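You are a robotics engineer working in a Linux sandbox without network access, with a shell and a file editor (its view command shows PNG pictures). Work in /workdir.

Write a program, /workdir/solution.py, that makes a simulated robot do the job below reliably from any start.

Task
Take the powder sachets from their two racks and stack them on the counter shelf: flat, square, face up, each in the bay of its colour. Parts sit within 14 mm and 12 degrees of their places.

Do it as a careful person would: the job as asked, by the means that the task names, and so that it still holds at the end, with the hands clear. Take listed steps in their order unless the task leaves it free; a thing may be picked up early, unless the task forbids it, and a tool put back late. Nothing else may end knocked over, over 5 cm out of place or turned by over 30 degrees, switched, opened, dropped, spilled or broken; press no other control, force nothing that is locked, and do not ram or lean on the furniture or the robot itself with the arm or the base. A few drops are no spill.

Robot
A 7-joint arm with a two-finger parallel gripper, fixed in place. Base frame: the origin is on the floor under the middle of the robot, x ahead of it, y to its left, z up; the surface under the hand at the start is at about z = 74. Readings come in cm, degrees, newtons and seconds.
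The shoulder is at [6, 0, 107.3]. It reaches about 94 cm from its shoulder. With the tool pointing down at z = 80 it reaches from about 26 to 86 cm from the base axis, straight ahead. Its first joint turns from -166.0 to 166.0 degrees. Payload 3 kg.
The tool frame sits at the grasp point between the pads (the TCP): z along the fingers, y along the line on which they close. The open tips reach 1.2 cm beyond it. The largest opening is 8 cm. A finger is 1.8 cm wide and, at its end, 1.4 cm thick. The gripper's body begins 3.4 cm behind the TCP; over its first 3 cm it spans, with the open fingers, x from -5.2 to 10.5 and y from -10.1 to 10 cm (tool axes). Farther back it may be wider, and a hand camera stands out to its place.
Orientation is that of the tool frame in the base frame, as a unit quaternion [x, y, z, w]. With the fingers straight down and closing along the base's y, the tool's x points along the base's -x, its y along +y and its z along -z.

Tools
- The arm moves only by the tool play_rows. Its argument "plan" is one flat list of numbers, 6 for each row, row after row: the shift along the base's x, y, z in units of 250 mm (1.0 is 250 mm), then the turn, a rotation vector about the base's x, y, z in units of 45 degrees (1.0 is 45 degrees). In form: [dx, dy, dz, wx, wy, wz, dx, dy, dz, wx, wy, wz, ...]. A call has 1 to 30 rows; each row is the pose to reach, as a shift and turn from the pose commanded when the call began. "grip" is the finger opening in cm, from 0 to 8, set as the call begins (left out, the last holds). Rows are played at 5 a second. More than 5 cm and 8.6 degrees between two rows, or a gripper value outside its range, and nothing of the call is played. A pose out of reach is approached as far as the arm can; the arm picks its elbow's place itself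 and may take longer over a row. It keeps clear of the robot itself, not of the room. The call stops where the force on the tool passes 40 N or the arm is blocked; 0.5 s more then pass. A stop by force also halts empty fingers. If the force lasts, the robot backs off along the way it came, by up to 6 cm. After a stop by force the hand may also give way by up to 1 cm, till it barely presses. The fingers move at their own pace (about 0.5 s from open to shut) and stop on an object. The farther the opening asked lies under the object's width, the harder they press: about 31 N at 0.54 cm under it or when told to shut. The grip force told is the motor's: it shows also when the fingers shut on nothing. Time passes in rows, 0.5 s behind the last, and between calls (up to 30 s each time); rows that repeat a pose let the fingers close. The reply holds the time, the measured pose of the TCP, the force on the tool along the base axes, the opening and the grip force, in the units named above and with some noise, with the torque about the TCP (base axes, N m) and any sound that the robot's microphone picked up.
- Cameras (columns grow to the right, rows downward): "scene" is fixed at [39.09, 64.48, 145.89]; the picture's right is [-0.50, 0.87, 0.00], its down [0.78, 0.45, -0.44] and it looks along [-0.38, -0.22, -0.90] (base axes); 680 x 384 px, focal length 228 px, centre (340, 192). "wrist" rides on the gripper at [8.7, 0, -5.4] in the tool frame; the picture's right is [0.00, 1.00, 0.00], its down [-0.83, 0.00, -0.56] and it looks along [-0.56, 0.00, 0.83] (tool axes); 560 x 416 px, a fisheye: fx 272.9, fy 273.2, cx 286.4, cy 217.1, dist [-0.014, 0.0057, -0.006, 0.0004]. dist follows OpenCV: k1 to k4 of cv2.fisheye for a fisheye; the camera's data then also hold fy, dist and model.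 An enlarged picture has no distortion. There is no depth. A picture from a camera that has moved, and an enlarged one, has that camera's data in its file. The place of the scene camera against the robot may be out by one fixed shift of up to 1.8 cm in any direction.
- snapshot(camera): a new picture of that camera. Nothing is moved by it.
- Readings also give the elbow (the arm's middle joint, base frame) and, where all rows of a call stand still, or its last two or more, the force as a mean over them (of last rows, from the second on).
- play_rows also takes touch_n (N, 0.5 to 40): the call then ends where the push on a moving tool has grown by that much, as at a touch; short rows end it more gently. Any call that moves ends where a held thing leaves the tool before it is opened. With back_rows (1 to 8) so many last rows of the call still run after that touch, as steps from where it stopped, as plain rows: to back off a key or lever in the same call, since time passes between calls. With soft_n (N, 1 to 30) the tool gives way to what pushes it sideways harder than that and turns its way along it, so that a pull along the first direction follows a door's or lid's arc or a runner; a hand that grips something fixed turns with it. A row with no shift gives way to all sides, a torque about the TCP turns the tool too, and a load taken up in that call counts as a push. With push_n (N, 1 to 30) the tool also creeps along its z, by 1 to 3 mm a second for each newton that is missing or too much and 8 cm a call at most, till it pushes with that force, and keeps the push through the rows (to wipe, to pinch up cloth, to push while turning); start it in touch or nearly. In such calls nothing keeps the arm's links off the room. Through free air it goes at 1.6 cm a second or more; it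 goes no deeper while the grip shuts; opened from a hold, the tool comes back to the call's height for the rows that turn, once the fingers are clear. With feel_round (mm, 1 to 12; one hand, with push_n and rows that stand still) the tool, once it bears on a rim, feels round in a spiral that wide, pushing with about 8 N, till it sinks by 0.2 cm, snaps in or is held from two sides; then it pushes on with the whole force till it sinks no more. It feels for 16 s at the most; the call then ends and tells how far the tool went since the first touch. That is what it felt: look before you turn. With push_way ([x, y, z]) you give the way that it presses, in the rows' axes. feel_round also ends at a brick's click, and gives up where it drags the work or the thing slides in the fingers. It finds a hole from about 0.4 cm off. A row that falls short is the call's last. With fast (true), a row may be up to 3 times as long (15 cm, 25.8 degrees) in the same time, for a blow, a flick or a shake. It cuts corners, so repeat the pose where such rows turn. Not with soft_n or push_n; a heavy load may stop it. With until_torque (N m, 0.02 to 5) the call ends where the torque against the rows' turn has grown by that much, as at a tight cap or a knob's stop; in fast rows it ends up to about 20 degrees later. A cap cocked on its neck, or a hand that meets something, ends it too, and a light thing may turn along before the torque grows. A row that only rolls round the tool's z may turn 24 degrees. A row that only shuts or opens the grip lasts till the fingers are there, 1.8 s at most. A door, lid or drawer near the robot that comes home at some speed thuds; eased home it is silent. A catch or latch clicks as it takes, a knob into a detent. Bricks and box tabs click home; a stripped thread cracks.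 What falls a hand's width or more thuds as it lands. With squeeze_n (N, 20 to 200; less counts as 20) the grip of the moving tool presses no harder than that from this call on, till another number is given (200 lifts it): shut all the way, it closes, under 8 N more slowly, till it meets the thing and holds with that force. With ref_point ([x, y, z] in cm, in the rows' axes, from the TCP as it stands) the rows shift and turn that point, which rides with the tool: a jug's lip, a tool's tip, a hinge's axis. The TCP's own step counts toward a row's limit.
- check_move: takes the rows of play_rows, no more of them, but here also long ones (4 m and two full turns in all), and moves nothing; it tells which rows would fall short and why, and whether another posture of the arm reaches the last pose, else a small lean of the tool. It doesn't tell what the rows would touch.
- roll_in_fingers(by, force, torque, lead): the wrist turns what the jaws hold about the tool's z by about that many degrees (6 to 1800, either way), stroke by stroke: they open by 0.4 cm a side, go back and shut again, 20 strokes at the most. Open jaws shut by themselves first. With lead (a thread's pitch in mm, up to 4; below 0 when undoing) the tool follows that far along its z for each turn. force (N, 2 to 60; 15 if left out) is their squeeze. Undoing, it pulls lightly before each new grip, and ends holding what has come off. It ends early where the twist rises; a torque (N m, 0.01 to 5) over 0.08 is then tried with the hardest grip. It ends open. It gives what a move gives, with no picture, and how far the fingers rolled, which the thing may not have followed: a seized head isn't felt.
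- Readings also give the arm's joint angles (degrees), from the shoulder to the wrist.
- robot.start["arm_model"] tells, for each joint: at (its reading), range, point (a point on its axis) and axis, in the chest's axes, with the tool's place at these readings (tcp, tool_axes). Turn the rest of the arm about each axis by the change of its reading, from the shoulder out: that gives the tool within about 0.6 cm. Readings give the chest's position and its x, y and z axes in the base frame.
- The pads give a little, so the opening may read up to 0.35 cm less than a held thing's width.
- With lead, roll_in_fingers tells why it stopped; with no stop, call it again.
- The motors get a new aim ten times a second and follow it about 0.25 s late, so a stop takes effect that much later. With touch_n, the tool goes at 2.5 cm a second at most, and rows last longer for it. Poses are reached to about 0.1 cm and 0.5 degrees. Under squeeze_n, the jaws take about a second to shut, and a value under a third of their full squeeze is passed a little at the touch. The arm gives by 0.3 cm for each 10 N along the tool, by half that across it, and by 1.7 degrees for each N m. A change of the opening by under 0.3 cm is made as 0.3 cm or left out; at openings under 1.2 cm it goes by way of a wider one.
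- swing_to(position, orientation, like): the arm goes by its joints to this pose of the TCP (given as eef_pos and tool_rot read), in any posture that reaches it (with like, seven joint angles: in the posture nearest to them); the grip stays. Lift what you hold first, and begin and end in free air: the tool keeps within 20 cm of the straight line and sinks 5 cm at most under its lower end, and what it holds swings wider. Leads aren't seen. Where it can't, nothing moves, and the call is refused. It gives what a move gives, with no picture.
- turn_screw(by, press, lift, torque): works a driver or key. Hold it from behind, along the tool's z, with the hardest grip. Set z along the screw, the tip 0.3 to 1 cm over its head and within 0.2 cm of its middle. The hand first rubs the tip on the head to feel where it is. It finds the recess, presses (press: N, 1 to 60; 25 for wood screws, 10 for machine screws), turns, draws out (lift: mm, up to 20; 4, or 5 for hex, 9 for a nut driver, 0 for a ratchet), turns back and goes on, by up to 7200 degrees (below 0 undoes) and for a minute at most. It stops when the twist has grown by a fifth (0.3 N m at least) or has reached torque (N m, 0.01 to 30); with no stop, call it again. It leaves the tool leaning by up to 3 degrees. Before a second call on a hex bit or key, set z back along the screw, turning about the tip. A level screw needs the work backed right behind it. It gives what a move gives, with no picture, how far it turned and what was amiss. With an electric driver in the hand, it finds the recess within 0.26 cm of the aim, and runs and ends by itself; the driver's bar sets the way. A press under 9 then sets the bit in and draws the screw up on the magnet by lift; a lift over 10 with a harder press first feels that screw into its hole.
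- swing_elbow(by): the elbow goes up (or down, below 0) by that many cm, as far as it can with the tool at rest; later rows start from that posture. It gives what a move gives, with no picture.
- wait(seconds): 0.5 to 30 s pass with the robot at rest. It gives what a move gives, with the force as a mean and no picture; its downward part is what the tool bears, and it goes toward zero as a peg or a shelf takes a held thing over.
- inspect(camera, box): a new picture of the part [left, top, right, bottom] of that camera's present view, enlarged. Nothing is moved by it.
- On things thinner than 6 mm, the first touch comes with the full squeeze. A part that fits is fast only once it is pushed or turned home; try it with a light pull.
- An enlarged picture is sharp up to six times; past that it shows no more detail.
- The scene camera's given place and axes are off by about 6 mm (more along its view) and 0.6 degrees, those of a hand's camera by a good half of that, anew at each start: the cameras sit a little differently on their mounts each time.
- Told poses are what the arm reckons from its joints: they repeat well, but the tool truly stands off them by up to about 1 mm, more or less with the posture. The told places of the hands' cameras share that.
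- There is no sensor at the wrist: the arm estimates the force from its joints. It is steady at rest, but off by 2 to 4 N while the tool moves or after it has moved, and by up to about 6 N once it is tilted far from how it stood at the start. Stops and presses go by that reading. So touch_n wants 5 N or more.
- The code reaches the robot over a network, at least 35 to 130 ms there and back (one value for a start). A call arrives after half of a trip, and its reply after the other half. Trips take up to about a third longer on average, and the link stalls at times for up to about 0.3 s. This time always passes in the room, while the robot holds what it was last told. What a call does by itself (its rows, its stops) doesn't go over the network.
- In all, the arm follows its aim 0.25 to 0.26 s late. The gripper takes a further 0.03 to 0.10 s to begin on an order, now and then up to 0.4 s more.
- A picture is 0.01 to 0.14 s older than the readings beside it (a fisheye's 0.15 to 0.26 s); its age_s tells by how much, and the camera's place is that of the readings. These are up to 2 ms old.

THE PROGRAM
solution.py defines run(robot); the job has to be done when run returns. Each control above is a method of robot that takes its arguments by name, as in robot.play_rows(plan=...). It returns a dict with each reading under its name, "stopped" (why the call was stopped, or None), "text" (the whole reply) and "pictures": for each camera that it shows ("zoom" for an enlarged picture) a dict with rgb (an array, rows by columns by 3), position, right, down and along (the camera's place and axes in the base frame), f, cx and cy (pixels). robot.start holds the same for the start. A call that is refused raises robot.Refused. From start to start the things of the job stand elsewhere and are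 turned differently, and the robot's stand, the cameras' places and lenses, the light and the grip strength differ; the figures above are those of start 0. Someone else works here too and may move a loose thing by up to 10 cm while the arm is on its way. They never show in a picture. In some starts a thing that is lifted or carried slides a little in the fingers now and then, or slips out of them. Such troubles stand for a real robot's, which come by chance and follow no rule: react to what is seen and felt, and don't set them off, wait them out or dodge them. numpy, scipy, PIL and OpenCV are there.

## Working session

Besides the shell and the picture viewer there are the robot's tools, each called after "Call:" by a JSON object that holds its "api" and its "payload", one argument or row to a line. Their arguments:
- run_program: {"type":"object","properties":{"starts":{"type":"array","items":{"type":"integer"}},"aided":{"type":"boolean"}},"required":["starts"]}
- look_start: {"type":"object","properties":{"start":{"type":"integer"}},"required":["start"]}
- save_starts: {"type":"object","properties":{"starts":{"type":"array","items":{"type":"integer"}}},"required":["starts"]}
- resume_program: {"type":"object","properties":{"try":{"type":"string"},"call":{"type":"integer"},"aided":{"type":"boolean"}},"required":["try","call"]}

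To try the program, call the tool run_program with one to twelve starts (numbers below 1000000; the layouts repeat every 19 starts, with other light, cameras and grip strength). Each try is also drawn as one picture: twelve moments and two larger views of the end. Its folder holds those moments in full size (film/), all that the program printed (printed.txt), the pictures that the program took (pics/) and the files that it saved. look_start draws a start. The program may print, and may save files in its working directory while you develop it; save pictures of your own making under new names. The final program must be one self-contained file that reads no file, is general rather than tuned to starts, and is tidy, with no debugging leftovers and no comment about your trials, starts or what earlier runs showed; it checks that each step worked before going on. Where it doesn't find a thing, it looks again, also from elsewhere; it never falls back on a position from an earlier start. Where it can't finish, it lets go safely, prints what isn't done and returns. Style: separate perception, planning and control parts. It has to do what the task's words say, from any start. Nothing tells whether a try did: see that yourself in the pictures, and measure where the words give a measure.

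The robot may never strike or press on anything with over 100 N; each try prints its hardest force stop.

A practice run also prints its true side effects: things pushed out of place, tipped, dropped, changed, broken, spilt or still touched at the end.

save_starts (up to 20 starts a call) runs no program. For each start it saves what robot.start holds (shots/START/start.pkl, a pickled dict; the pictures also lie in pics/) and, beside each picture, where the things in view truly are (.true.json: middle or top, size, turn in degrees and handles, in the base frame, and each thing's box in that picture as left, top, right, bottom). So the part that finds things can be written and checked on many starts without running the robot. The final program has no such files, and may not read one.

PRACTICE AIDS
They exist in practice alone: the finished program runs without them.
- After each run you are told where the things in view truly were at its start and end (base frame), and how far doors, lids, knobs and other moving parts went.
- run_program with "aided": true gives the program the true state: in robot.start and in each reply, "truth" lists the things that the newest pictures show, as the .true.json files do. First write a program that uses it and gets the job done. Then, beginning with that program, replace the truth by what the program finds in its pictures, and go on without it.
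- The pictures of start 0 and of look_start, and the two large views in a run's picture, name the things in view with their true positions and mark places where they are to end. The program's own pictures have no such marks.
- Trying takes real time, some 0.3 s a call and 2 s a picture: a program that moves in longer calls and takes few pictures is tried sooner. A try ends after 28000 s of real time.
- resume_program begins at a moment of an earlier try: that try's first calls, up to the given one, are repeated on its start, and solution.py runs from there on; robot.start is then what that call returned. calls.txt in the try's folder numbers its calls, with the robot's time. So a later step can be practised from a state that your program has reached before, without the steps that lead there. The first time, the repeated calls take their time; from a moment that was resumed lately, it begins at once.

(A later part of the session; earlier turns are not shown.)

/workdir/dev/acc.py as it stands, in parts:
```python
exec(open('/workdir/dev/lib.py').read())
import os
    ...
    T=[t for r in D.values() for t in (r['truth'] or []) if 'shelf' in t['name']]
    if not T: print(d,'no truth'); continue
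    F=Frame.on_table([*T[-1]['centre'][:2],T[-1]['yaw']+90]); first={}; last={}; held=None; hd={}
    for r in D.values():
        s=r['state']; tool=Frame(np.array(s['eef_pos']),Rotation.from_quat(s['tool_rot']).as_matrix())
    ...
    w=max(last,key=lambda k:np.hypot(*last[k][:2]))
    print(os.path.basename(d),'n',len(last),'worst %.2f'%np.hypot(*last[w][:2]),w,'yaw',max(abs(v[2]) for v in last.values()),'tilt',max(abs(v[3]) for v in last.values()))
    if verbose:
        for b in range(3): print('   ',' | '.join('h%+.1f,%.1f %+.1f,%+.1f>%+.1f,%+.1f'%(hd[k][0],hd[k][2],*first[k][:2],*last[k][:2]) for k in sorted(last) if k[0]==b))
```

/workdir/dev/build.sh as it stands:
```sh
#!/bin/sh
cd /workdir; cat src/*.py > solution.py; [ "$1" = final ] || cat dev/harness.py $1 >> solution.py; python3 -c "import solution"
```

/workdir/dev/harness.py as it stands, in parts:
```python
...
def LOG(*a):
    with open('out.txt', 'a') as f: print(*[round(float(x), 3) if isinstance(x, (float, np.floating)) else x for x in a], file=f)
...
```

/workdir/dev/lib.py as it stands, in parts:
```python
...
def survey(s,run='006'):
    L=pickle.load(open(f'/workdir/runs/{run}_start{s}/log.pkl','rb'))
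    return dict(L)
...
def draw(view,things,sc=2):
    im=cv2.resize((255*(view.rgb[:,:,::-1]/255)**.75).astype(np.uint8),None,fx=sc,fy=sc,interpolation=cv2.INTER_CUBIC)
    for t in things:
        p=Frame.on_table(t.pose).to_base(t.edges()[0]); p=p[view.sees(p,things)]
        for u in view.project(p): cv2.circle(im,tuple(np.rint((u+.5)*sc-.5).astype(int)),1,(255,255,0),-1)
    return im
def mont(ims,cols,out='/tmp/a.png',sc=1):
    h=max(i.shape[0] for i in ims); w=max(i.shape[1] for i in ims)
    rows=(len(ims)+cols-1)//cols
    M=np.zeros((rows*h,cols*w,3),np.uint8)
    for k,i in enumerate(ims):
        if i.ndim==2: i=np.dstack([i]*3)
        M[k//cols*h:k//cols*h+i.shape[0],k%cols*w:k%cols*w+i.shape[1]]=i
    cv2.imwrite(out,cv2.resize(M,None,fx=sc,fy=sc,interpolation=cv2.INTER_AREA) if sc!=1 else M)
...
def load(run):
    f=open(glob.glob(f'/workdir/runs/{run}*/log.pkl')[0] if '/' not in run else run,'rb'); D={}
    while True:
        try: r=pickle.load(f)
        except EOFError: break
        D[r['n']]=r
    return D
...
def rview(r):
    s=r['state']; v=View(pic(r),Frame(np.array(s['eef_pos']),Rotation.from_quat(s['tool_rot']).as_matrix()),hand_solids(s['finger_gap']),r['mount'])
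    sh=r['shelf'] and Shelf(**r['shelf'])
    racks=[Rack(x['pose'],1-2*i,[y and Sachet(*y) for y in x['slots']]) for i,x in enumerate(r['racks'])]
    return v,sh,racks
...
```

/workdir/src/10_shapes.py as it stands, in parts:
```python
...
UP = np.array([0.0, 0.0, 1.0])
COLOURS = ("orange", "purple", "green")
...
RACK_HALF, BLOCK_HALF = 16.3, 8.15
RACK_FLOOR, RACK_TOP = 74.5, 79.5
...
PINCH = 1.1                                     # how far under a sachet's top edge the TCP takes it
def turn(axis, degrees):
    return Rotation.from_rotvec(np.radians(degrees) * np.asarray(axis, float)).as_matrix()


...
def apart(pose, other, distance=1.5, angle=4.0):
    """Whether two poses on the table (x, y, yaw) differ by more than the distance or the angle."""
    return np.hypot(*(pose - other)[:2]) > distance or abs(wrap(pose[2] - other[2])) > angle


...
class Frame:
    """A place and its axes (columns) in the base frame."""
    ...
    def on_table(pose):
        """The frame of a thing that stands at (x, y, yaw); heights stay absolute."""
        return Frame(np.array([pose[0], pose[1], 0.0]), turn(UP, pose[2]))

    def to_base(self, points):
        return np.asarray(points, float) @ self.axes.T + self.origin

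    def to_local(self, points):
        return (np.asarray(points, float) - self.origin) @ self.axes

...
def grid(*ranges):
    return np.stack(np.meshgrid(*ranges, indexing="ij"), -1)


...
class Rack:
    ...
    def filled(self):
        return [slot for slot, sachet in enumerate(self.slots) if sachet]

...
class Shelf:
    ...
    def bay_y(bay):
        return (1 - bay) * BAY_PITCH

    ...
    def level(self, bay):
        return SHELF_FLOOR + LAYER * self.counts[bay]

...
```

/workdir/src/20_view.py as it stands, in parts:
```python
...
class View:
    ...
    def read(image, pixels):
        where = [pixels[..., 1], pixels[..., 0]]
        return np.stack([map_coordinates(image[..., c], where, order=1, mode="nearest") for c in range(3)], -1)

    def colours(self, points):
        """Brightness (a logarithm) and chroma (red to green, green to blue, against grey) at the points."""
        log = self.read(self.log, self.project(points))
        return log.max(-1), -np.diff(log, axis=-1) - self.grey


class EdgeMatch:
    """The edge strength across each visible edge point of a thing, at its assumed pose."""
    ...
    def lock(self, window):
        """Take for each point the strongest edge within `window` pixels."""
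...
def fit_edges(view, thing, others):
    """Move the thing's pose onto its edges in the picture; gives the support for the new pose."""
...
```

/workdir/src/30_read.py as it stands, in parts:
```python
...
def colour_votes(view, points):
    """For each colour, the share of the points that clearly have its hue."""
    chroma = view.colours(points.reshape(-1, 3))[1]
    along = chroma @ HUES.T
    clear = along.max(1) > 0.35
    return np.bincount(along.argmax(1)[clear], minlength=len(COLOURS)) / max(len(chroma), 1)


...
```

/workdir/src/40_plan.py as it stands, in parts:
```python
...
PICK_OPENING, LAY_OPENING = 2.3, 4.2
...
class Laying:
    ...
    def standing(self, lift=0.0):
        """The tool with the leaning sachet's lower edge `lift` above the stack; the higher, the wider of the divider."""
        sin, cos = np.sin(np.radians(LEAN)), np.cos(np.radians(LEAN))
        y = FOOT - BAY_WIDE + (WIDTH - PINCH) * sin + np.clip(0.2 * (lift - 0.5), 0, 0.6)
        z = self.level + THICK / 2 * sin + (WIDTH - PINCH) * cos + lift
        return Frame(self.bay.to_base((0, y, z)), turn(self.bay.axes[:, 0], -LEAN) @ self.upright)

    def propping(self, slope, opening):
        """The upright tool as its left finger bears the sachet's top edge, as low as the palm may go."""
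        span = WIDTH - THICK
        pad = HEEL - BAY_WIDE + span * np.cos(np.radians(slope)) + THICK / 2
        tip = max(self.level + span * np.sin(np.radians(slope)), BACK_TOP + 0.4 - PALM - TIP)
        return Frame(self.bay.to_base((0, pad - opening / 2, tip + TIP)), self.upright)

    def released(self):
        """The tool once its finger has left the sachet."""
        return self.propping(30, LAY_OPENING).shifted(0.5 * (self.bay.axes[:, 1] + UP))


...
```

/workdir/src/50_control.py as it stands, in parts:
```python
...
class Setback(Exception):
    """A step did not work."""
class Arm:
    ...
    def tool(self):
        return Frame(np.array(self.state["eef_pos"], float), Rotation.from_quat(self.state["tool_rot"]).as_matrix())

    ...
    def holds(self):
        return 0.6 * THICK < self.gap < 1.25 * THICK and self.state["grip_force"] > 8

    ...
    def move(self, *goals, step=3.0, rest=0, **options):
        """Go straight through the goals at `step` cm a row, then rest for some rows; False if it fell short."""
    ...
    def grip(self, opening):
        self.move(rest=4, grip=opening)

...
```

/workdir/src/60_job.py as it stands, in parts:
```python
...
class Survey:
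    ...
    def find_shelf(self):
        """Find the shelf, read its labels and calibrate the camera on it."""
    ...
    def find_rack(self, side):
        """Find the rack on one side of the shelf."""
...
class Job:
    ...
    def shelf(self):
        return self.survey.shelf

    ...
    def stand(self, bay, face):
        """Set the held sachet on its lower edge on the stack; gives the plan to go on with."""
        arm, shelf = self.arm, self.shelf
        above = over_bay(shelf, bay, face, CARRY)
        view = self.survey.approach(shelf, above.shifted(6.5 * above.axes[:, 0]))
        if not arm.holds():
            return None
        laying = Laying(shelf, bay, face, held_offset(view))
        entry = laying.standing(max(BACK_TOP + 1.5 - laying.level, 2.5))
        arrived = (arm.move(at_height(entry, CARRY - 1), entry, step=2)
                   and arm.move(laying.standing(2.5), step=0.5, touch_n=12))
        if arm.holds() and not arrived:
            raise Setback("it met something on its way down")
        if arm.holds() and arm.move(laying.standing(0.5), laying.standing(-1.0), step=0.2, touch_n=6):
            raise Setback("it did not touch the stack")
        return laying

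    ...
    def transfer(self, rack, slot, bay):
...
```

```bash
cd /workdir && python3 - <<'EOF'
p='dev/acc.py'; s=open(p).read()
s=s.replace("    if not T: print(d,'no truth'); continue\n","    if not T:\n        p=np.median([r['shelf']['pose'] for r in D.values() if r['shelf']],0); T=[dict(centre=p[:2],yaw=p[2]-90)]\n")
s=s.replace("'yaw',max(abs(v[2]) for v in last.values())","'yaw %.0f'%max(abs(v[2]) for v in last.values())")
s=s.replace("' | '.join('h%+.1f,%.1f %+.1f,%+.1f>%+.1f,%+.1f'%(hd[k][0],hd[k][2],*first[k][:2],*last[k][:2]) for k in sorted(last) if k[0]==b)","' | '.join('%d: %+.1f,%+.1f>%+.1f,%+.1f'%(k[1],*first[k][:2],*last[k][:2]) for k in sorted(last) if k[0]==b)")
open(p,'w').write(s)
EOF
python3 dev/acc.py 009 -v; python3 dev/acc.py 011 -v; for s in 0 1 2 3 5 7; do grep stood runs/009_start$s/out.txt | tr -d '[]' | awk '{printf "%s(%s) ", $4, $7}'; echo; done; grep PR runs/010_start2/out.txt | sed -n 15,35p | cut -c1-220
```

```text
009_start0 n 18 worst 1.12 (0, 3) yaw 1 tilt 0
    0: -0.1,-0.5>+0.0,-0.1 | 1: -0.1,-0.8>-0.1,-0.3 | 2: -0.1,-0.8>-0.1,-0.5 | 3: +0.7,-0.3>+0.7,+0.9 | 4: +0.0,-0.4>+0.1,-0.3 | 5: +0.1,+0.0>+0.1,+0.0
    0: +0.0,-0.4>-0.1,-0.4 | 1: -0.1,-0.8>+0.0,-0.7 | 2: +0.1,-0.8>+0.1,-0.6 | 3: +0.8,-0.8>+0.8,-0.7 | 4: +0.1,-0.8>+0.1,-0.7 | 5: +0.0,-0.7>+0.0,-0.7
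    0: -0.1,-0.5>-0.1,-0.5 | 1: +0.2,-0.8>+0.1,-0.7 | 2: -0.1,-0.8>-0.1,-0.6 | 3: +0.6,-0.5>+0.6,-0.4 | 4: +0.4,-0.1>-0.1,+0.9 | 5: -0.3,-0.4>-0.3,-0.4
009_start1 n 16 worst 0.91 (0, 2) yaw 1 tilt 0
    0: -0.0,-0.6>-0.0,-0.5 | 1: -0.1,-0.9>+0.0,-0.8 | 2: -0.1,-0.9>-0.1,-0.9 | 4: +0.0,-0.6>-0.0,-0.3 | 5: +0.2,-0.7>+0.2,-0.7
    0: -0.0,-0.6>-0.1,-0.5 | 1: -0.0,-0.9>+0.0,-0.8 | 2: +0.1,-0.9>+0.1,-0.9 | 4: +0.2,-0.6>+0.3,-0.6 | 5: +0.2,-0.8>+0.2,-0.8
    0: -0.2,-0.6>-0.1,-0.5 | 1: -0.1,-0.9>-0.0,-0.8 | 2: -0.1,-0.9>+0.1,-0.6 | 3: +0.4,-0.7>+0.5,-0.6 | 4: +0.2,-0.9>+0.2,-0.7 | 5: -0.1,-0.8>-0.1,-0.8
009_start2 n 18 worst 1.00 (0, 3) yaw 1 tilt 0
    0: -0.1,-0.5>-0.1,-0.4 | 1: +0.1,-0.3>-0.1,+0.9 | 2: -0.1,-0.8>-0.1,-0.5 | 3: +0.4,+0.9>+0.4,+0.9 | 4: -0.2,-0.6>-0.1,-0.5 | 5: +0.1,-0.1>+0.1,-0.1
    0: -0.3,-0.4>-0.2,-0.4 | 1: -0.2,-0.8>-0.1,-0.7 | 2: +0.1,-0.8>+0.1,-0.7 | 3: +0.4,-0.6>+0.3,-0.6 | 4: +0.1,-0.7>+0.1,-0.6 | 5: +0.1,-0.5>+0.1,-0.5
    0: -0.1,-0.5>-0.1,-0.4 | 1: +0.1,-0.8>+0.1,-0.4 | 2: +0.1,-0.8>+0.1,-0.0 | 3: +0.4,-0.3>+0.6,+0.8 | 4: +0.1,-0.6>+0.1,-0.4 | 5: +0.0,-0.0>+0.0,-0.0
009_start3 n 16 worst 0.99 (2, 3) yaw 2 tilt 0
    0: -0.1,-0.5>-0.1,-0.5 | 1: +0.0,-0.9>+0.0,-0.8 | 2: +0.0,-0.9>+0.0,-0.6 | 4: -0.1,-0.4>+0.1,+0.9 | 5: +0.2,-0.5>+0.2,-0.5
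    0: +0.1,-0.4>+0.1,-0.4 | 1: -0.0,-0.8>+0.0,-0.8 | 2: +0.0,-0.9>+0.1,-0.7 | 4: +0.2,-0.6>+0.3,-0.5 | 5: +0.2,-0.8>+0.2,-0.8
    0: +0.1,-0.6>+0.1,-0.6 | 1: +0.1,-0.9>+0.2,-0.8 | 2: +0.1,-0.9>+0.0,-0.7 | 3: +0.8,-0.8>+0.8,-0.7 | 4: +0.3,-0.2>+0.3,+0.8 | 5: -0.0,-0.4>-0.0,-0.4
009_start5 n 18 worst 1.10 (1, 3) yaw 1 tilt 0
    0: +0.1,-0.5>+0.1,-0.5 | 1: +0.1,-0.8>+0.1,-0.1 | 2: +0.1,-0.8>+0.1,+0.3 | 3: +0.5,+0.1>+0.5,+0.1 | 4: -0.1,-0.8>-0.1,-0.3 | 5: +0.2,-0.8>+0.2,-0.8
    0: +0.1,-0.5>+0.1,-0.4 | 1: -0.0,-0.8>-0.1,-0.8 | 2: -0.0,-0.8>+0.1,-0.8 | 3: +0.8,-0.8>+0.8,-0.8 | 4: +0.3,-0.7>+0.3,-0.7 | 5: -0.0,-0.6>-0.0,-0.6
    0: +0.1,-0.6>+0.1,-0.5 | 1: -0.0,-0.9>+0.1,-0.8 | 2: +0.1,-0.8>+0.1,-0.7 | 3: +0.8,-0.7>+0.8,-0.4 | 4: +0.4,-0.7>+0.4,-0.7 | 5: +0.1,-0.4>+0.1,-0.4
009_start7 n 18 worst 1.09 (0, 3) yaw 1 tilt 0
    0: +0.2,-0.5>+0.2,-0.5 | 1: +0.1,-0.8>+0.2,-0.8 | 2: +0.1,-0.8>+0.2,-0.8 | 3: +0.8,-0.8>+0.8,-0.8 | 4: -0.3,-0.5>-0.2,-0.5 | 5: +0.3,-0.7>+0.3,-0.7
    0: +0.2,-0.5>+0.3,-0.4 | 1: +0.1,-0.8>+0.2,-0.8 | 2: -0.1,-0.8>-0.0,-0.7 | 3: +0.5,-0.6>+0.6,-0.6 | 4: +0.4,-0.8>+0.3,-0.7 | 5: +0.2,-0.6>+0.2,-0.6
    0: +0.1,-0.6>+0.1,-0.5 | 1: -0.2,-0.8>-0.2,-0.8 | 2: -0.1,-0.8>-0.0,-0.7 | 3: +0.6,-0.8>+0.7,-0.7 | 4: +0.3,-0.6>+0.3,-0.4 | 5: -0.1,-0.7>-0.1,-0.7
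011_start4 n 13 worst 0.87 (1, 5) yaw 3 tilt 0
    0: -0.0,-0.7>+0.1,-0.6 | 1: -0.1,-0.7>-0.1,-0.1 | 2: -0.1,-0.8>-0.1,-0.5 | 4: -0.1,-0.6>-0.0,+0.2 | 5: +0.2,-0.8>+0.2,-0.8
    0: +0.1,-0.5>+0.2,-0.3 | 1: +0.0,-0.8>+0.1,-0.7 | 2: +0.0,-0.8>+0.0,-0.7 | 4: +0.1,-0.7>+0.2,-0.6 | 5: +0.2,-0.8>+0.2,-0.8
    0: +0.0,-0.6>+0.1,-0.4 | 1: +0.0,-0.9>-0.2,+0.5 | 2: +0.0,-0.8>-0.2,+0.8
011_start6 n 8 worst 1.09 (1, 0) yaw 2 tilt 0
    0: -0.3,-0.6>-0.3,-0.2 | 1: -0.3,-0.6>-0.4,+0.9 | 2: -0.2,-0.7>-0.6,+0.9
    0: -0.4,-0.4>-0.4,+1.0 | 1: -0.2,-0.5>-0.1,+1.0
    0: -0.2,-0.5>-0.2,+0.1 | 1: +0.3,-0.7>+0.1,+1.0 | 2: -0.1,-0.8>-0.3,-0.4
011_start11 n 11 worst 0.95 (0, 2) yaw 1 tilt 0
    0: -0.1,-0.6>-0.1,-0.5 | 1: -0.2,-0.7>-0.2,+0.1 | 2: -0.1,-0.6>-0.2,+0.9
    0: -0.2,-0.7>-0.3,-0.7 | 1: -0.2,-0.7>-0.2,-0.4 | 2: +0.1,-0.7>+0.0,-0.4 | 4: +0.2,-0.7>+0.2,-0.6 | 5: +0.2,-0.7>+0.2,-0.7
    0: -0.1,-0.5>-0.1,-0.2 | 1: +0.2,-0.8>+0.1,+0.7 | 2: -0.4,-0.8>-0.4,+0.7
-0.08(-0.6) -0.26(1.6) 0.06(1.1) -0.24(2.6) -0.14(4.0) -0.35(0.8) -0.13(-0.9) -0.2(3.9) -0.08(1.3) -0.24(2.4) -0.07(1.0) 0.33(2.3) -0.04(0.5) -0.17(3.2) 0.16(2.1) -0.21(0.9) -0.25(0.9) 0.31(1.7) 
-0.08(0.0) -0.15(2.1) -0.11(2.3) -0.16(1.7) 0.09(0.0) -0.05(2.0) -0.15(1.9) -0.18(1.6) -0.24(3.5) -0.04(0.8) -0.03(4.0) -0.02(3.1) -0.03(-1.4) -0.1(1.9) -0.03(1.4) -0.16(3.3) 0.06(1.0) 0.02(1.6) 
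-0.09(0.4) -0.12(0.4) -0.03(0.9) -0.3(1.2) -0.32(3.2) -0.36(2.0) -0.07(1.7) -0.2(3.2) -0.15(1.0) -0.2(2.4) -0.08(-0.5) -0.18(2.1) 0.03(0.3) 0.08(-1.0) -0.14(2.4) -0.14(2.8) -0.22(2.3) -0.28(1.4) 
-0.13(1.3) -0.08(0.2) -0.17(3.0) -0.14(1.3) -0.08(-0.2) -0.25(2.5) -0.11(-2.4) -0.1(-1.1) -0.1(-1.2) -0.21(2.2) 0.06(1.5) -0.05(0.6) -0.08(-0.9) -0.05(-0.5) -0.09(-0.3) -0.21(2.8) 0.06(-0.9) -0.27(-1.2) 
-0.13(-2.4) -0.15(-2.3) -0.21(1.6) -0.2(1.0) -0.27(1.8) -0.02(-2.7) -0.18(1.1) -0.25(0.5) -0.01(-0.1) -0.15(1.8) -0.17(1.2) 0.01(-0.7) -0.13(-2.1) 0.01(-0.4) 0.55(-1.1) -0.21(1.0) -0.15(0.3) 0.05(-1.2) 
-0.1(2.4) -0.03(5.0) -0.02(4.7) 0.41(1.4) 0.26(3.2) 0.02(3.5) -0.15(2.6) -0.13(2.6) -0.14(5.2) -0.25(5.9) -0.11(6.8) -0.16(5.9) 0.(2.5) 0.21(2.4) -0.03(4.6) -0.13(5.7) 0.51(3.2) -0.08(3.3) 
PR 1 1 [ 0.04  1.51 82.25] [0.4, -2.8, 2.4] [ 0.03 -0.73 77.  ] y-45.0 t0 [76.2, 77.7] [-0.04 -0.52 75.5 ] y-45.0 t0 [74.8, 76.2]
PR 1 up [ 0.02  1.53 99.4 ] [2.2, -0.5, -0.9] [ 0.03 -0.73 77.  ] y-45.0 t0 [76.2, 77.7] [-0.04 -0.52 75.5 ] y-45.0 t0 [74.8, 76.2]
PR 2 stood [ 0.06 -2.47 86.23] [1.9, -1.8, 0.5] [ 0.1  -3.35 82.3 ] y-45.0 t76 [77.5, 87.2] [ 0.03 -0.73 76.9 ] y-45.0 t0 [76.2, 77.6]
PR 2 open [-0.01 -2.48 86.12] [1.0, -0.8, -2.0] [ 0.1  -3.35 82.2 ] y-45.0 t68 [77.5, 86.9] [ 0.03 -0.73 77.  ] y-45.0 t0 [76.2, 77.7]
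PR 2 loose [ 0.06 -1.18 86.11] [0.9, 0.2, -2.6] [ 0.1  -2.64 81.9 ] y-45.0 t57 [77.4, 86.3] [ 0.03 -0.73 77.  ] y-45.0 t0 [76.2, 77.7]
PR 2 wide [ 0.05 -1.17 86.1 ] [0.8, -0.1, -2.6] [ 0.1  -2.22 81.6 ] y-45.0 t50 [77.4, 85.7] [ 0.03 -0.73 77.  ] y-45.0 t0 [76.2, 77.7]
PR 2 0.33 [-0.03 -0.29 85.22] [0.8, 0.2, -0.1] [ 0.1 -1.8 81.1] y-45.0 t42 [77.3, 84.9] [ 0.03 -0.73 77.  ] y-45.0 t0 [76.2, 77.7]
PR 2 0.66 [-0.03  0.57 84.41] [1.5, -0.9, -0.6] [ 0.1  -0.81 78.5 ] y-45.0 t1 [77.7, 79.2] [ 0.03 -0.73 77.  ] y-45.0 t0 [76.2, 77.7]
PR 2 1 [-0.01  1.52 83.56] [2.2, -1.1, 1.3] [ 0.03 -0.73 78.4 ] y-45.0 t0 [77.7, 79.1] [ 0.03 -0.73 77.  ] y-45.0 t0 [76.2, 77.7]
PR 2 up [ 0.03  1.5  99.5 ] [2.0, -1.9, 0.5] [ 0.03 -0.73 78.4 ] y-45.0 t0 [77.7, 79.1] [ 0.03 -0.73 77.  ] y-45.0 t0 [76.2, 77.7]
PR 3 stood [ 0.04 -2.51 87.21] [1.9, 0.6, 2.2] [ 0.1  -0.66 78.3 ] y-45.0 t0 [77.6, 79.0]
PR 3 open [-0.01 -2.47 87.05] [1.2, 0.6, -0.4] [ 0.1  -0.66 78.4 ] y-45.0 t0 [77.7, 79.1]
PR 3 loose [ 0.01 -1.19 87.39] [0.7, -1.7, -1.8] [ 0.1  -0.66 78.4 ] y-44.0 t0 [77.7, 79.1]
PR 3 wide [ 0.01 -1.19 87.39] [0.8, -1.7, -1.7] [ 0.1  -0.66 78.4 ] y-44.0 t0 [77.7, 79.1]
PR 3 0.33 [-0.03 -0.33 86.65] [-0.8, -1.6, -0.9] [ 0.1  -0.66 78.4 ] y-44.0 t0 [77.7, 79.1]
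PR 3 0.66 [ 0.04  0.63 85.83] [2.3, -2.0, -1.4] [ 0.03 -0.59 78.4 ] y-44.0 t0 [77.7, 79.1]
PR 3 1 [-0.07  1.47 85.01] [1.1, -3.0, -0.6] [ 0.03 -0.59 78.4 ] y-44.0 t0 [77.7, 79.1]
PR 3 up [ 0.04  1.52 99.5 ] [2.1, -0.6, -0.1] [ 0.03 -0.59 78.4 ] y-44.0 t0 [77.7, 79.1]
PR 4 stood [-0.03 -2.54 88.74] [0.8, 0.4, 0.8] [-0.18 -3.35 85.2 ] y-44.0 t75 [80.3, 90.0]
PR 4 open [-0.04 -2.48 88.72] [1.4, -1.2, -0.6] [-0.18 -3.35 85.  ] y-45.0 t67 [80.3, 89.8]
PR 4 loose [ 0.04 -1.21 88.85] [0.3, -0.1, -0.6] [-0.18 -2.64 84.7 ] y-45.0 t57 [80.3, 89.2]
```

```bash
cd /workdir && python3 - <<'EOF'
p='src/60_job.py'; s=open(p).read()
s=s.replace('''        if arm.holds() and arm.move(laying.standing(0.5), laying.standing(-1.0), step=0.2, touch_n=6):
            raise Setback("it did not touch the stack")
''','''        if arm.holds():
            arm.move(laying.standing(0.3), step=0.25, touch_n=6)
''')
open(p,'w').write(s)
EOF
cat > dev/x2.py <<'EOF'
class Job(Job):
    def probe(s, tag):
        bay = s.bay
        o = s.arm.robot.r.snapshot(camera='wrist'); F = Frame.on_table(s.shelf.pose); out = []
        for t in sorted(o['truth'], key=lambda t: -t['centre'][2]):
            c = F.to_local(t['centre']) - (0, s.shelf.bay_y(bay), 0)
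            if 'sachet' in t['name'] and abs(c[1]) < 6 and abs(c[0]) < 8 and c[2] > s.shelf.level(bay) - 1.2:
                out.append(f"{c} y{t['yaw']} t{t.get('tilt')} {t['foot_top_z']}")
        LOG('PR', s.shelf.counts[bay], tag, F.to_local(s.arm.tool.origin) - (0, s.shelf.bay_y(bay), 0), *out)
    def tip_over(s, laying):
        arm = s.arm; s.probe('stood')
        arm.grip(PICK_OPENING); s.probe('open')
        arm.move(laying.propping(57, PICK_OPENING), step=0.6); s.probe('57')
        arm.move(*(laying.propping(slope, LAY_OPENING) for slope in (48, 40, 30)), laying.released(), step=0.5, grip=LAY_OPENING); s.probe('end')
    def work(s):
        s.survey.find_shelf()
        for side in (1, -1): s.survey.find_rack(side)
        for s.bay, colour in ((2, 'green'),):
            for rack in s.survey.racks[::-1]:
                for slot in reversed(rack.filled()):
                    if rack.slots[slot].colour == colour: s.transfer(rack, slot, s.bay)
EOF
dev/build.sh dev/x2.py
```

```text
(no output)
```

Call:
{"api": "run_program", "payload": {
  "starts": [6],
  "aided": true
}}

```text
start 6: the program ran to its end; ended at 252 s after 183 calls; force stops 0; side effects: none; picture: runs/012_start6/film.png
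truly, at the start (base frame, cm): washing powder sachet middle [14.2, 42.7, 79.3], turned 0.0 degrees; washing powder sachet middle [16.6, 45.2, 79.3], turned 0.0 degrees; washing powder sachet middle [19.0, 47.7, 79.3], turned 0.0 degrees; washing powder sachet middle [21.4, 50.2, 79.3], turned 0.0 degrees; washing powder sachet middle [23.8, 52.8, 79.3], turned 0.0 degrees; washing powder sachet middle [26.3, 55.3, 79.3], turned 0.0 degrees; washing powder sachet middle [28.7, 57.8, 79.3], turned 0.0 degrees; washing powder sachet middle [31.1, 60.4, 79.3], turned 0.0 degrees; washing powder sachet middle [33.5, 62.9, 79.3], turned 0.0 degrees; washing powder sachet middle [57.2, -6.1, 79.3], turned 0.0 degrees; washing powder sachet middle [59.9, -3.9, 79.3], turned 0.0 degrees; washing powder sachet middle [62.5, -1.6, 79.3], turned 0.0 degrees; washing powder sachet middle [65.2, 0.6, 79.3], turned 0.0 degrees; washing powder sachet middle [67.9, 2.9, 79.3], turned 0.0 degrees; washing powder sachet middle [70.6, 5.2, 79.3], turned 0.0 degrees; washing powder sachet middle [73.2, 7.4, 79.3], turned 0.0 degrees
truly, at the end (base frame, cm): washing powder sachet middle [14.2, 42.7, 79.3], turned 66.0 degrees; washing powder sachet middle [16.6, 45.2, 79.3], turned 66.0 degrees; washing powder sachet middle [53.3, 19.7, 82.8], turned -45.0 degrees; washing powder sachet middle [21.4, 50.3, 79.3], turned 66.0 degrees; washing powder sachet middle [23.9, 52.8, 79.3], turned 66.0 degrees; washing powder sachet middle [53.3, 20.0, 81.3], turned -45.0 degrees; washing powder sachet middle [28.7, 57.8, 79.3], turned 66.0 degrees; washing powder sachet middle [53.2, 19.7, 79.9], turned -45.0 degrees; washing powder sachet middle [33.5, 62.9, 79.3], turned 66.0 degrees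; washing powder sachet middle [53.4, 19.9, 78.4], turned -45.0 degrees; washing powder sachet middle [59.9, -3.9, 79.3], turned 127.0 degrees; washing powder sachet middle [62.5, -1.6, 79.3], turned 127.0 degrees; washing powder sachet middle [65.2, 0.6, 79.3], turned 127.0 degrees; washing powder sachet middle [53.0, 19.6, 77.0], turned -44.0 degrees; washing powder sachet middle [70.6, 5.2, 79.3], turned 127.0 degrees; washing powder sachet middle [53.4, 20.1, 75.5], turned -45.0 degrees
All sachets are stacked.
```

```bash
cd /workdir && grep -E "^PR|SETB|match_band" runs/012_start6/out.txt | cut -c1-200
```

```text
PR 0 stood [ 0.04 -2.47 83.48] [ 0.19 -3.44 79.9 ] y-45.0 t75 [75.1, 84.8]
PR 0 open [ 0.05 -2.48 83.49] [ 0.19 -3.15 79.5 ] y-45.0 t74 [74.7, 84.4]
PR 0 57 [-0.03 -0.83 82.92] [ 0.19 -2.45 79.  ] y-45.0 t55 [74.7, 83.4]
PR 0 end [ 0.03  1.34 82.45] [ 0.27 -0.68 75.5 ] y-45.0 t0 [74.8, 76.2]
match_band 2 1 74.8 0.795 [ 0.1 -0.7  0. ]
match_band 2 1 77.7 0.46 [ 0.22 -0.79  1.5 ]
PR 1 stood [ 0.03 -2.52 84.99] [-0.01 -3.47 81.4 ] y-47.0 t75 [76.5, 86.3] [ 0.28 -0.64 75.5 ] y-45.0 t0 [74.8, 76.2]
PR 1 open [ 0.04 -2.51 84.98] [-0.22 -3.54 80.8 ] y-45.0 t70 [76.0, 85.5] [ 0.21 -0.57 75.5 ] y-45.0 t0 [74.8, 76.2]
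PR 1 57 [-0.03 -0.81 84.34] [-0.22 -2.41 80.3 ] y-45.0 t55 [75.9, 84.6] [ 0.21 -0.57 75.5 ] y-45.0 t0 [74.8, 76.2]
PR 1 end [-0.04  1.27 82.46] [-0.29 -0.79 77.  ] y-45.0 t0 [76.2, 77.7] [ 0.21 -0.43 75.5 ] y-45.0 t0 [74.8, 76.2]
match_band 2 2 76.25 0.813 [-0.2 -0.9  0. ]
match_band 2 2 79.15 0.494 [ 2.4 -0.9  0. ]
PR 2 stood [-0.05 -2.52 86.48] [-0.18 -3.38 83.  ] y-44.0 t76 [78.1, 87.9] [-0.25 -0.76 77.  ] y-45.0 t0 [76.2, 77.7]
PR 2 open [-0.05 -2.52 86.49] [ 0.1  -3.52 82.2 ] y-45.0 t70 [77.5, 87.0] [-0.32 -0.69 77.  ] y-44.0 t0 [76.2, 77.7]
PR 2 57 [ 0.   -0.89 85.7 ] [ 0.17 -2.46 81.8 ] y-45.0 t56 [77.4, 86.2] [-0.25 -0.62 77.  ] y-44.0 t0 [76.2, 77.7]
PR 2 end [ 0.1   1.42 83.53] [ 0.1  -0.69 78.4 ] y-45.0 t0 [77.7, 79.1] [-0.32 -0.55 77.  ] y-44.0 t0 [76.2, 77.7]
match_band 2 3 77.7 0.772 [ 0.  -0.8  0. ]
match_band 2 3 80.6 0.509 [ 0.33 -0.99  1.5 ]
PR 3 stood [ 0.04 -2.52 87.87] [-0.2  -3.49 84.3 ] y-45.0 t76 [79.4, 89.1] [ 0.08 -0.66 78.4 ] y-45.0 t0 [77.7, 79.1]
PR 3 open [ 0.04 -2.51 87.87] [-0.2  -3.49 83.7 ] y-45.0 t70 [78.9, 88.4] [ 0.01 -0.73 78.4 ] y-45.0 t0 [77.7, 79.1]
PR 3 57 [-0.05 -0.84 87.25] [-0.2 -2.5 83.2] y-45.0 t56 [78.9, 87.6] [ 0.08 -0.66 78.4 ] y-45.0 t0 [77.7, 79.1]
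PR 3 end [ 0.03  1.3  84.99] [-0.2  -0.66 79.9 ] y-45.0 t0 [79.1, 80.6] [ 0.08 -0.52 78.4 ] y-45.0 t0 [77.7, 79.1]
match_band 2 4 79.15 0.833 [-0.2 -0.8  0. ]
match_band 2 4 82.05 0.507 [ 0.13 -1.    1.5 ]
PR 4 stood [ 0.11 -2.53 89.27] [ 0.25 -3.46 85.6 ] y-46.0 t76 [80.7, 90.5] [-0.24 -0.71 79.9 ] y-45.0 t0 [79.1, 80.6]
PR 4 open [ 0.03 -2.45 89.24] [ 0.11 -3.46 85.1 ] y-45.0 t69 [80.4, 89.9] [-0.24 -0.71 79.9 ] y-45.0 t0 [79.1, 80.6]
PR 4 57 [ 0.02 -0.87 88.77] [ 0.11 -2.47 84.7 ] y-45.0 t55 [80.3, 89.0] [-0.24 -0.71 79.8 ] y-45.0 t0 [79.1, 80.6]
PR 4 end [ 0.05  1.32 86.36] [ 0.12 -0.49 81.3 ] y-45.0 t0 [80.6, 82.0] [-0.24 -0.56 79.9 ] y-45.0 t0 [79.1, 80.6]
match_band 2 5 80.6 0.785 [ 0.2 -0.6  0. ]
match_band 2 5 83.5 0.614 [ 0.02 -0.8   1.5 ]
PR 5 stood [ 0.05 -2.48 90.71] [-0.2  -3.47 87.1 ] y-45.0 t75 [82.3, 91.9] [ 0.15 -0.42 81.3 ] y-45.0 t0 [80.6, 82.0]
PR 5 open [ 0.03 -2.48 90.73] [-0.06 -3.47 86.5 ] y-45.0 t70 [81.8, 91.3] [ 0.08 -0.5  81.3 ] y-45.0 t0 [80.6, 82.0]
PR 5 57 [ 0.02 -0.79 90.19] [-0.13 -2.4  86.1 ] y-45.0 t55 [81.7, 90.4] [ 0.08 -0.5  81.3 ] y-45.0 t0 [80.6, 82.0]
PR 5 end [-0.07  1.25 87.83] [-0.13 -0.57 82.8 ] y-45.0 t0 [82.0, 83.5] [ 0.08 -0.35 81.3 ] y-45.0 t0 [80.6, 82.0]
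match_band 2 6 82.05 0.884 [-0.1 -0.8  0. ]
match_band 2 6 84.95 0.487 [ 0.23 -0.99  1.5 ]
```

```bash
cd /workdir && cat > /tmp/t4.py <<'EOF'
exec(open('/workdir/dev/lib.py').read())
R=[];ims=[]
rng=np.random.default_rng(0)
for run in ('011_start4','011_start6','011_start11','012_start6'):
    D=load(run)
    for n,r in D.items():
        if r['state']['eef_pos'][2]>84 or r['state']['finger_gap']>1.5: continue
        v,sh,racks=rview(r)
        rack=min(racks,key=lambda k:abs(Frame.on_table(k.pose).to_local(v.tool.origin)[1]))
        s0=EdgeMatch(v,rack,(),np.zeros(3)).lock(4); 
        g=replace(rack); s=fit_edges(v,g,()); A=turn(UP,rack.pose[2]); e=(g.pose-rack.pose)@A
        row=[int(run[9:]),n,len(s0.local),s,*e]
        for d in ((0,3,0),(0,-3,0),(0,6,0),(0,-6,0)):
            g=replace(rack,pose=rack.pose+A@d); p=g.pose; s=fit_edges(v,g,()); row.append(s*(not apart(p,g.pose,1,4)))
        R.append(row)
        if len(R)%9==1: ims.append(draw(v,[rack],1))
R=np.array(R); print(len(R)); print(np.percentile(R[:,2:],[0,5,50,95,100],axis=0)); mont(ims[:6],3)
EOF
python3 /tmp/t4.py
```

```text
50
[[ 70.     0.47  -0.09  -1.32  -0.45   0.     0.     0.     0.  ]
 [ 79.45   0.51  -0.05  -0.31  -0.33   0.     0.     0.     0.  ]
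 [125.     0.68  -0.01  -0.03   0.02   0.     0.     0.09   0.  ]
 [305.65   0.82   0.11   0.11   0.31   0.65   0.65   0.58   0.67]
 [358.     0.85   0.17   0.25   0.81   0.69   0.74   0.66   0.71]]
```

View /tmp/a.png

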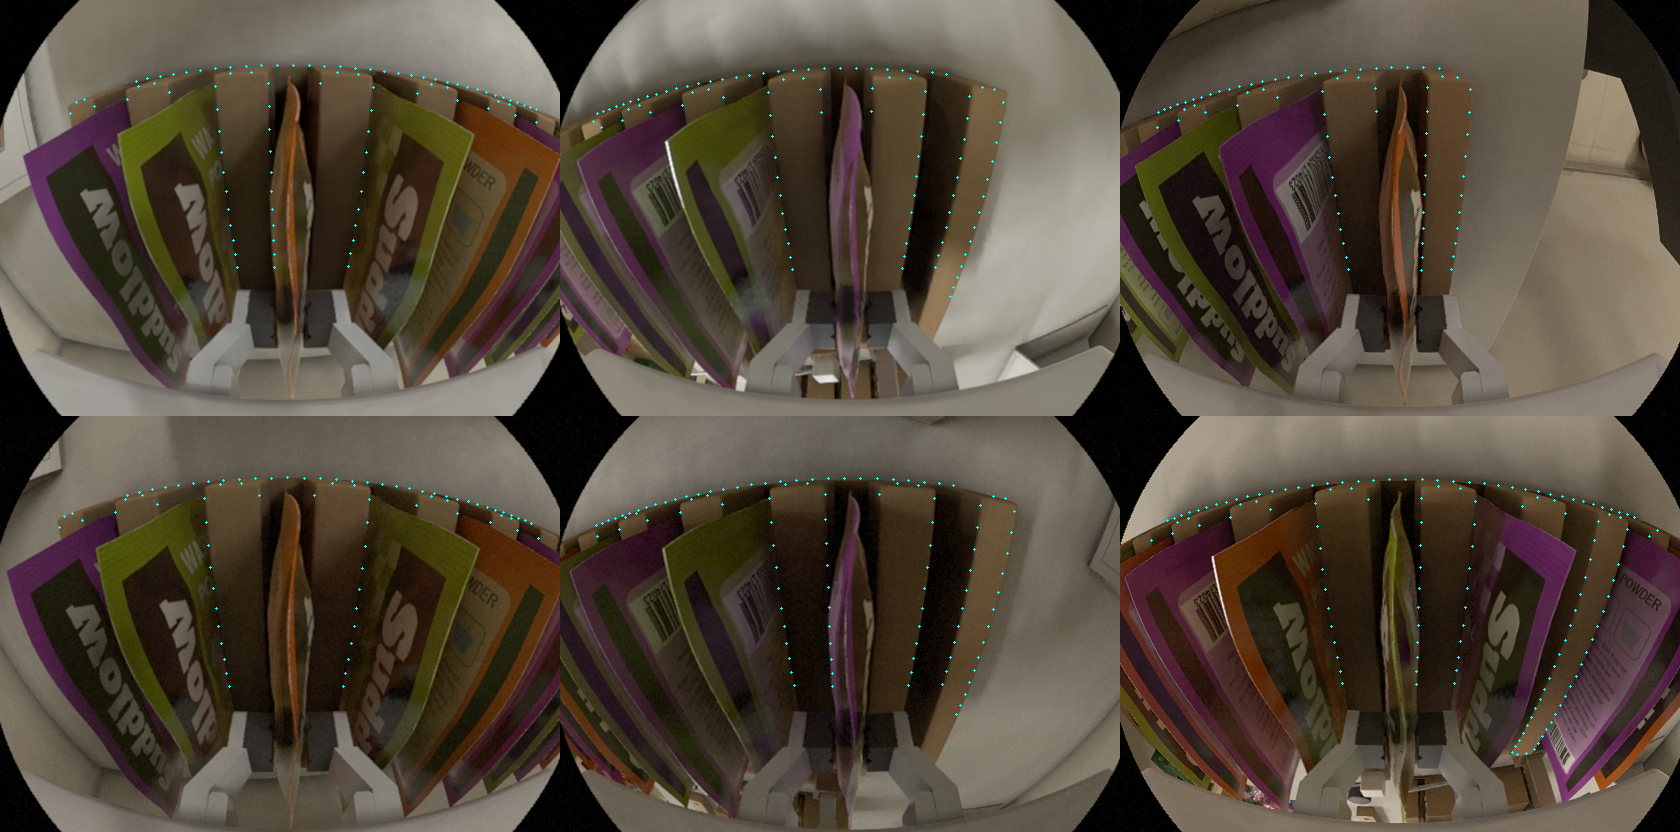

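```bash
cd /workdir && cat > /tmp/t4.py <<'EOF'
exec(open('/workdir/dev/lib.py').read())
R=[]
for run in ('011_start4','011_start6','011_start11','012_start6'):
    D=load(run)
    for n,r in D.items():
        if r['state']['eef_pos'][2]>84 or r['state']['finger_gap']>1.5: continue
        v,sh,racks=rview(r)
        rack=min(racks,key=lambda k:abs(Frame.on_table(k.pose).to_local(v.tool.origin)[1]))
        slot=int(round(Frame.on_table(rack.pose).to_local(v.tool.origin)[0]/3.5+4))
        votes=colour_votes(v,v.tool.to_base(grid(np.arange(3.5,7,.05),np.arange(-.25,.26,.05),[-PINCH])))
        c=COLOURS.index(rack.slots[slot].colour)
        dz=v.tool.origin[2]-RACK_TOP
        side=v.tool.to_base(grid(BLOCK_HALF+np.array([-.9,.9]),[-2,-1.75,-1.5,1.5,1.75,2],[dz]))[:,:,0]
        t=np.linalg.norm(v.colours(side)[1],axis=-1).mean(1)
        R.append((c,votes[c],np.delete(votes,c).max(),*t))
R=np.array(R)
for c in range(3): print(c,(R[:,0]==c).sum(),np.percentile(R[R[:,0]==c,1:],[0,50,100],axis=0).T.round(2).tolist())
EOF
python3 /tmp/t4.py
```

```text
0 15 [[0.37, 0.64, 0.92], [0.0, 0.01, 0.11], [0.32, 0.36, 0.44], [0.0, 0.03, 0.09]]
1 15 [[0.23, 0.33, 0.45], [0.02, 0.16, 0.32], [0.31, 0.33, 0.4], [0.01, 0.02, 0.1]]
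2 20 [[0.24, 0.45, 0.71], [0.11, 0.24, 0.42], [0.32, 0.36, 0.42], [0.01, 0.02, 0.09]]
```

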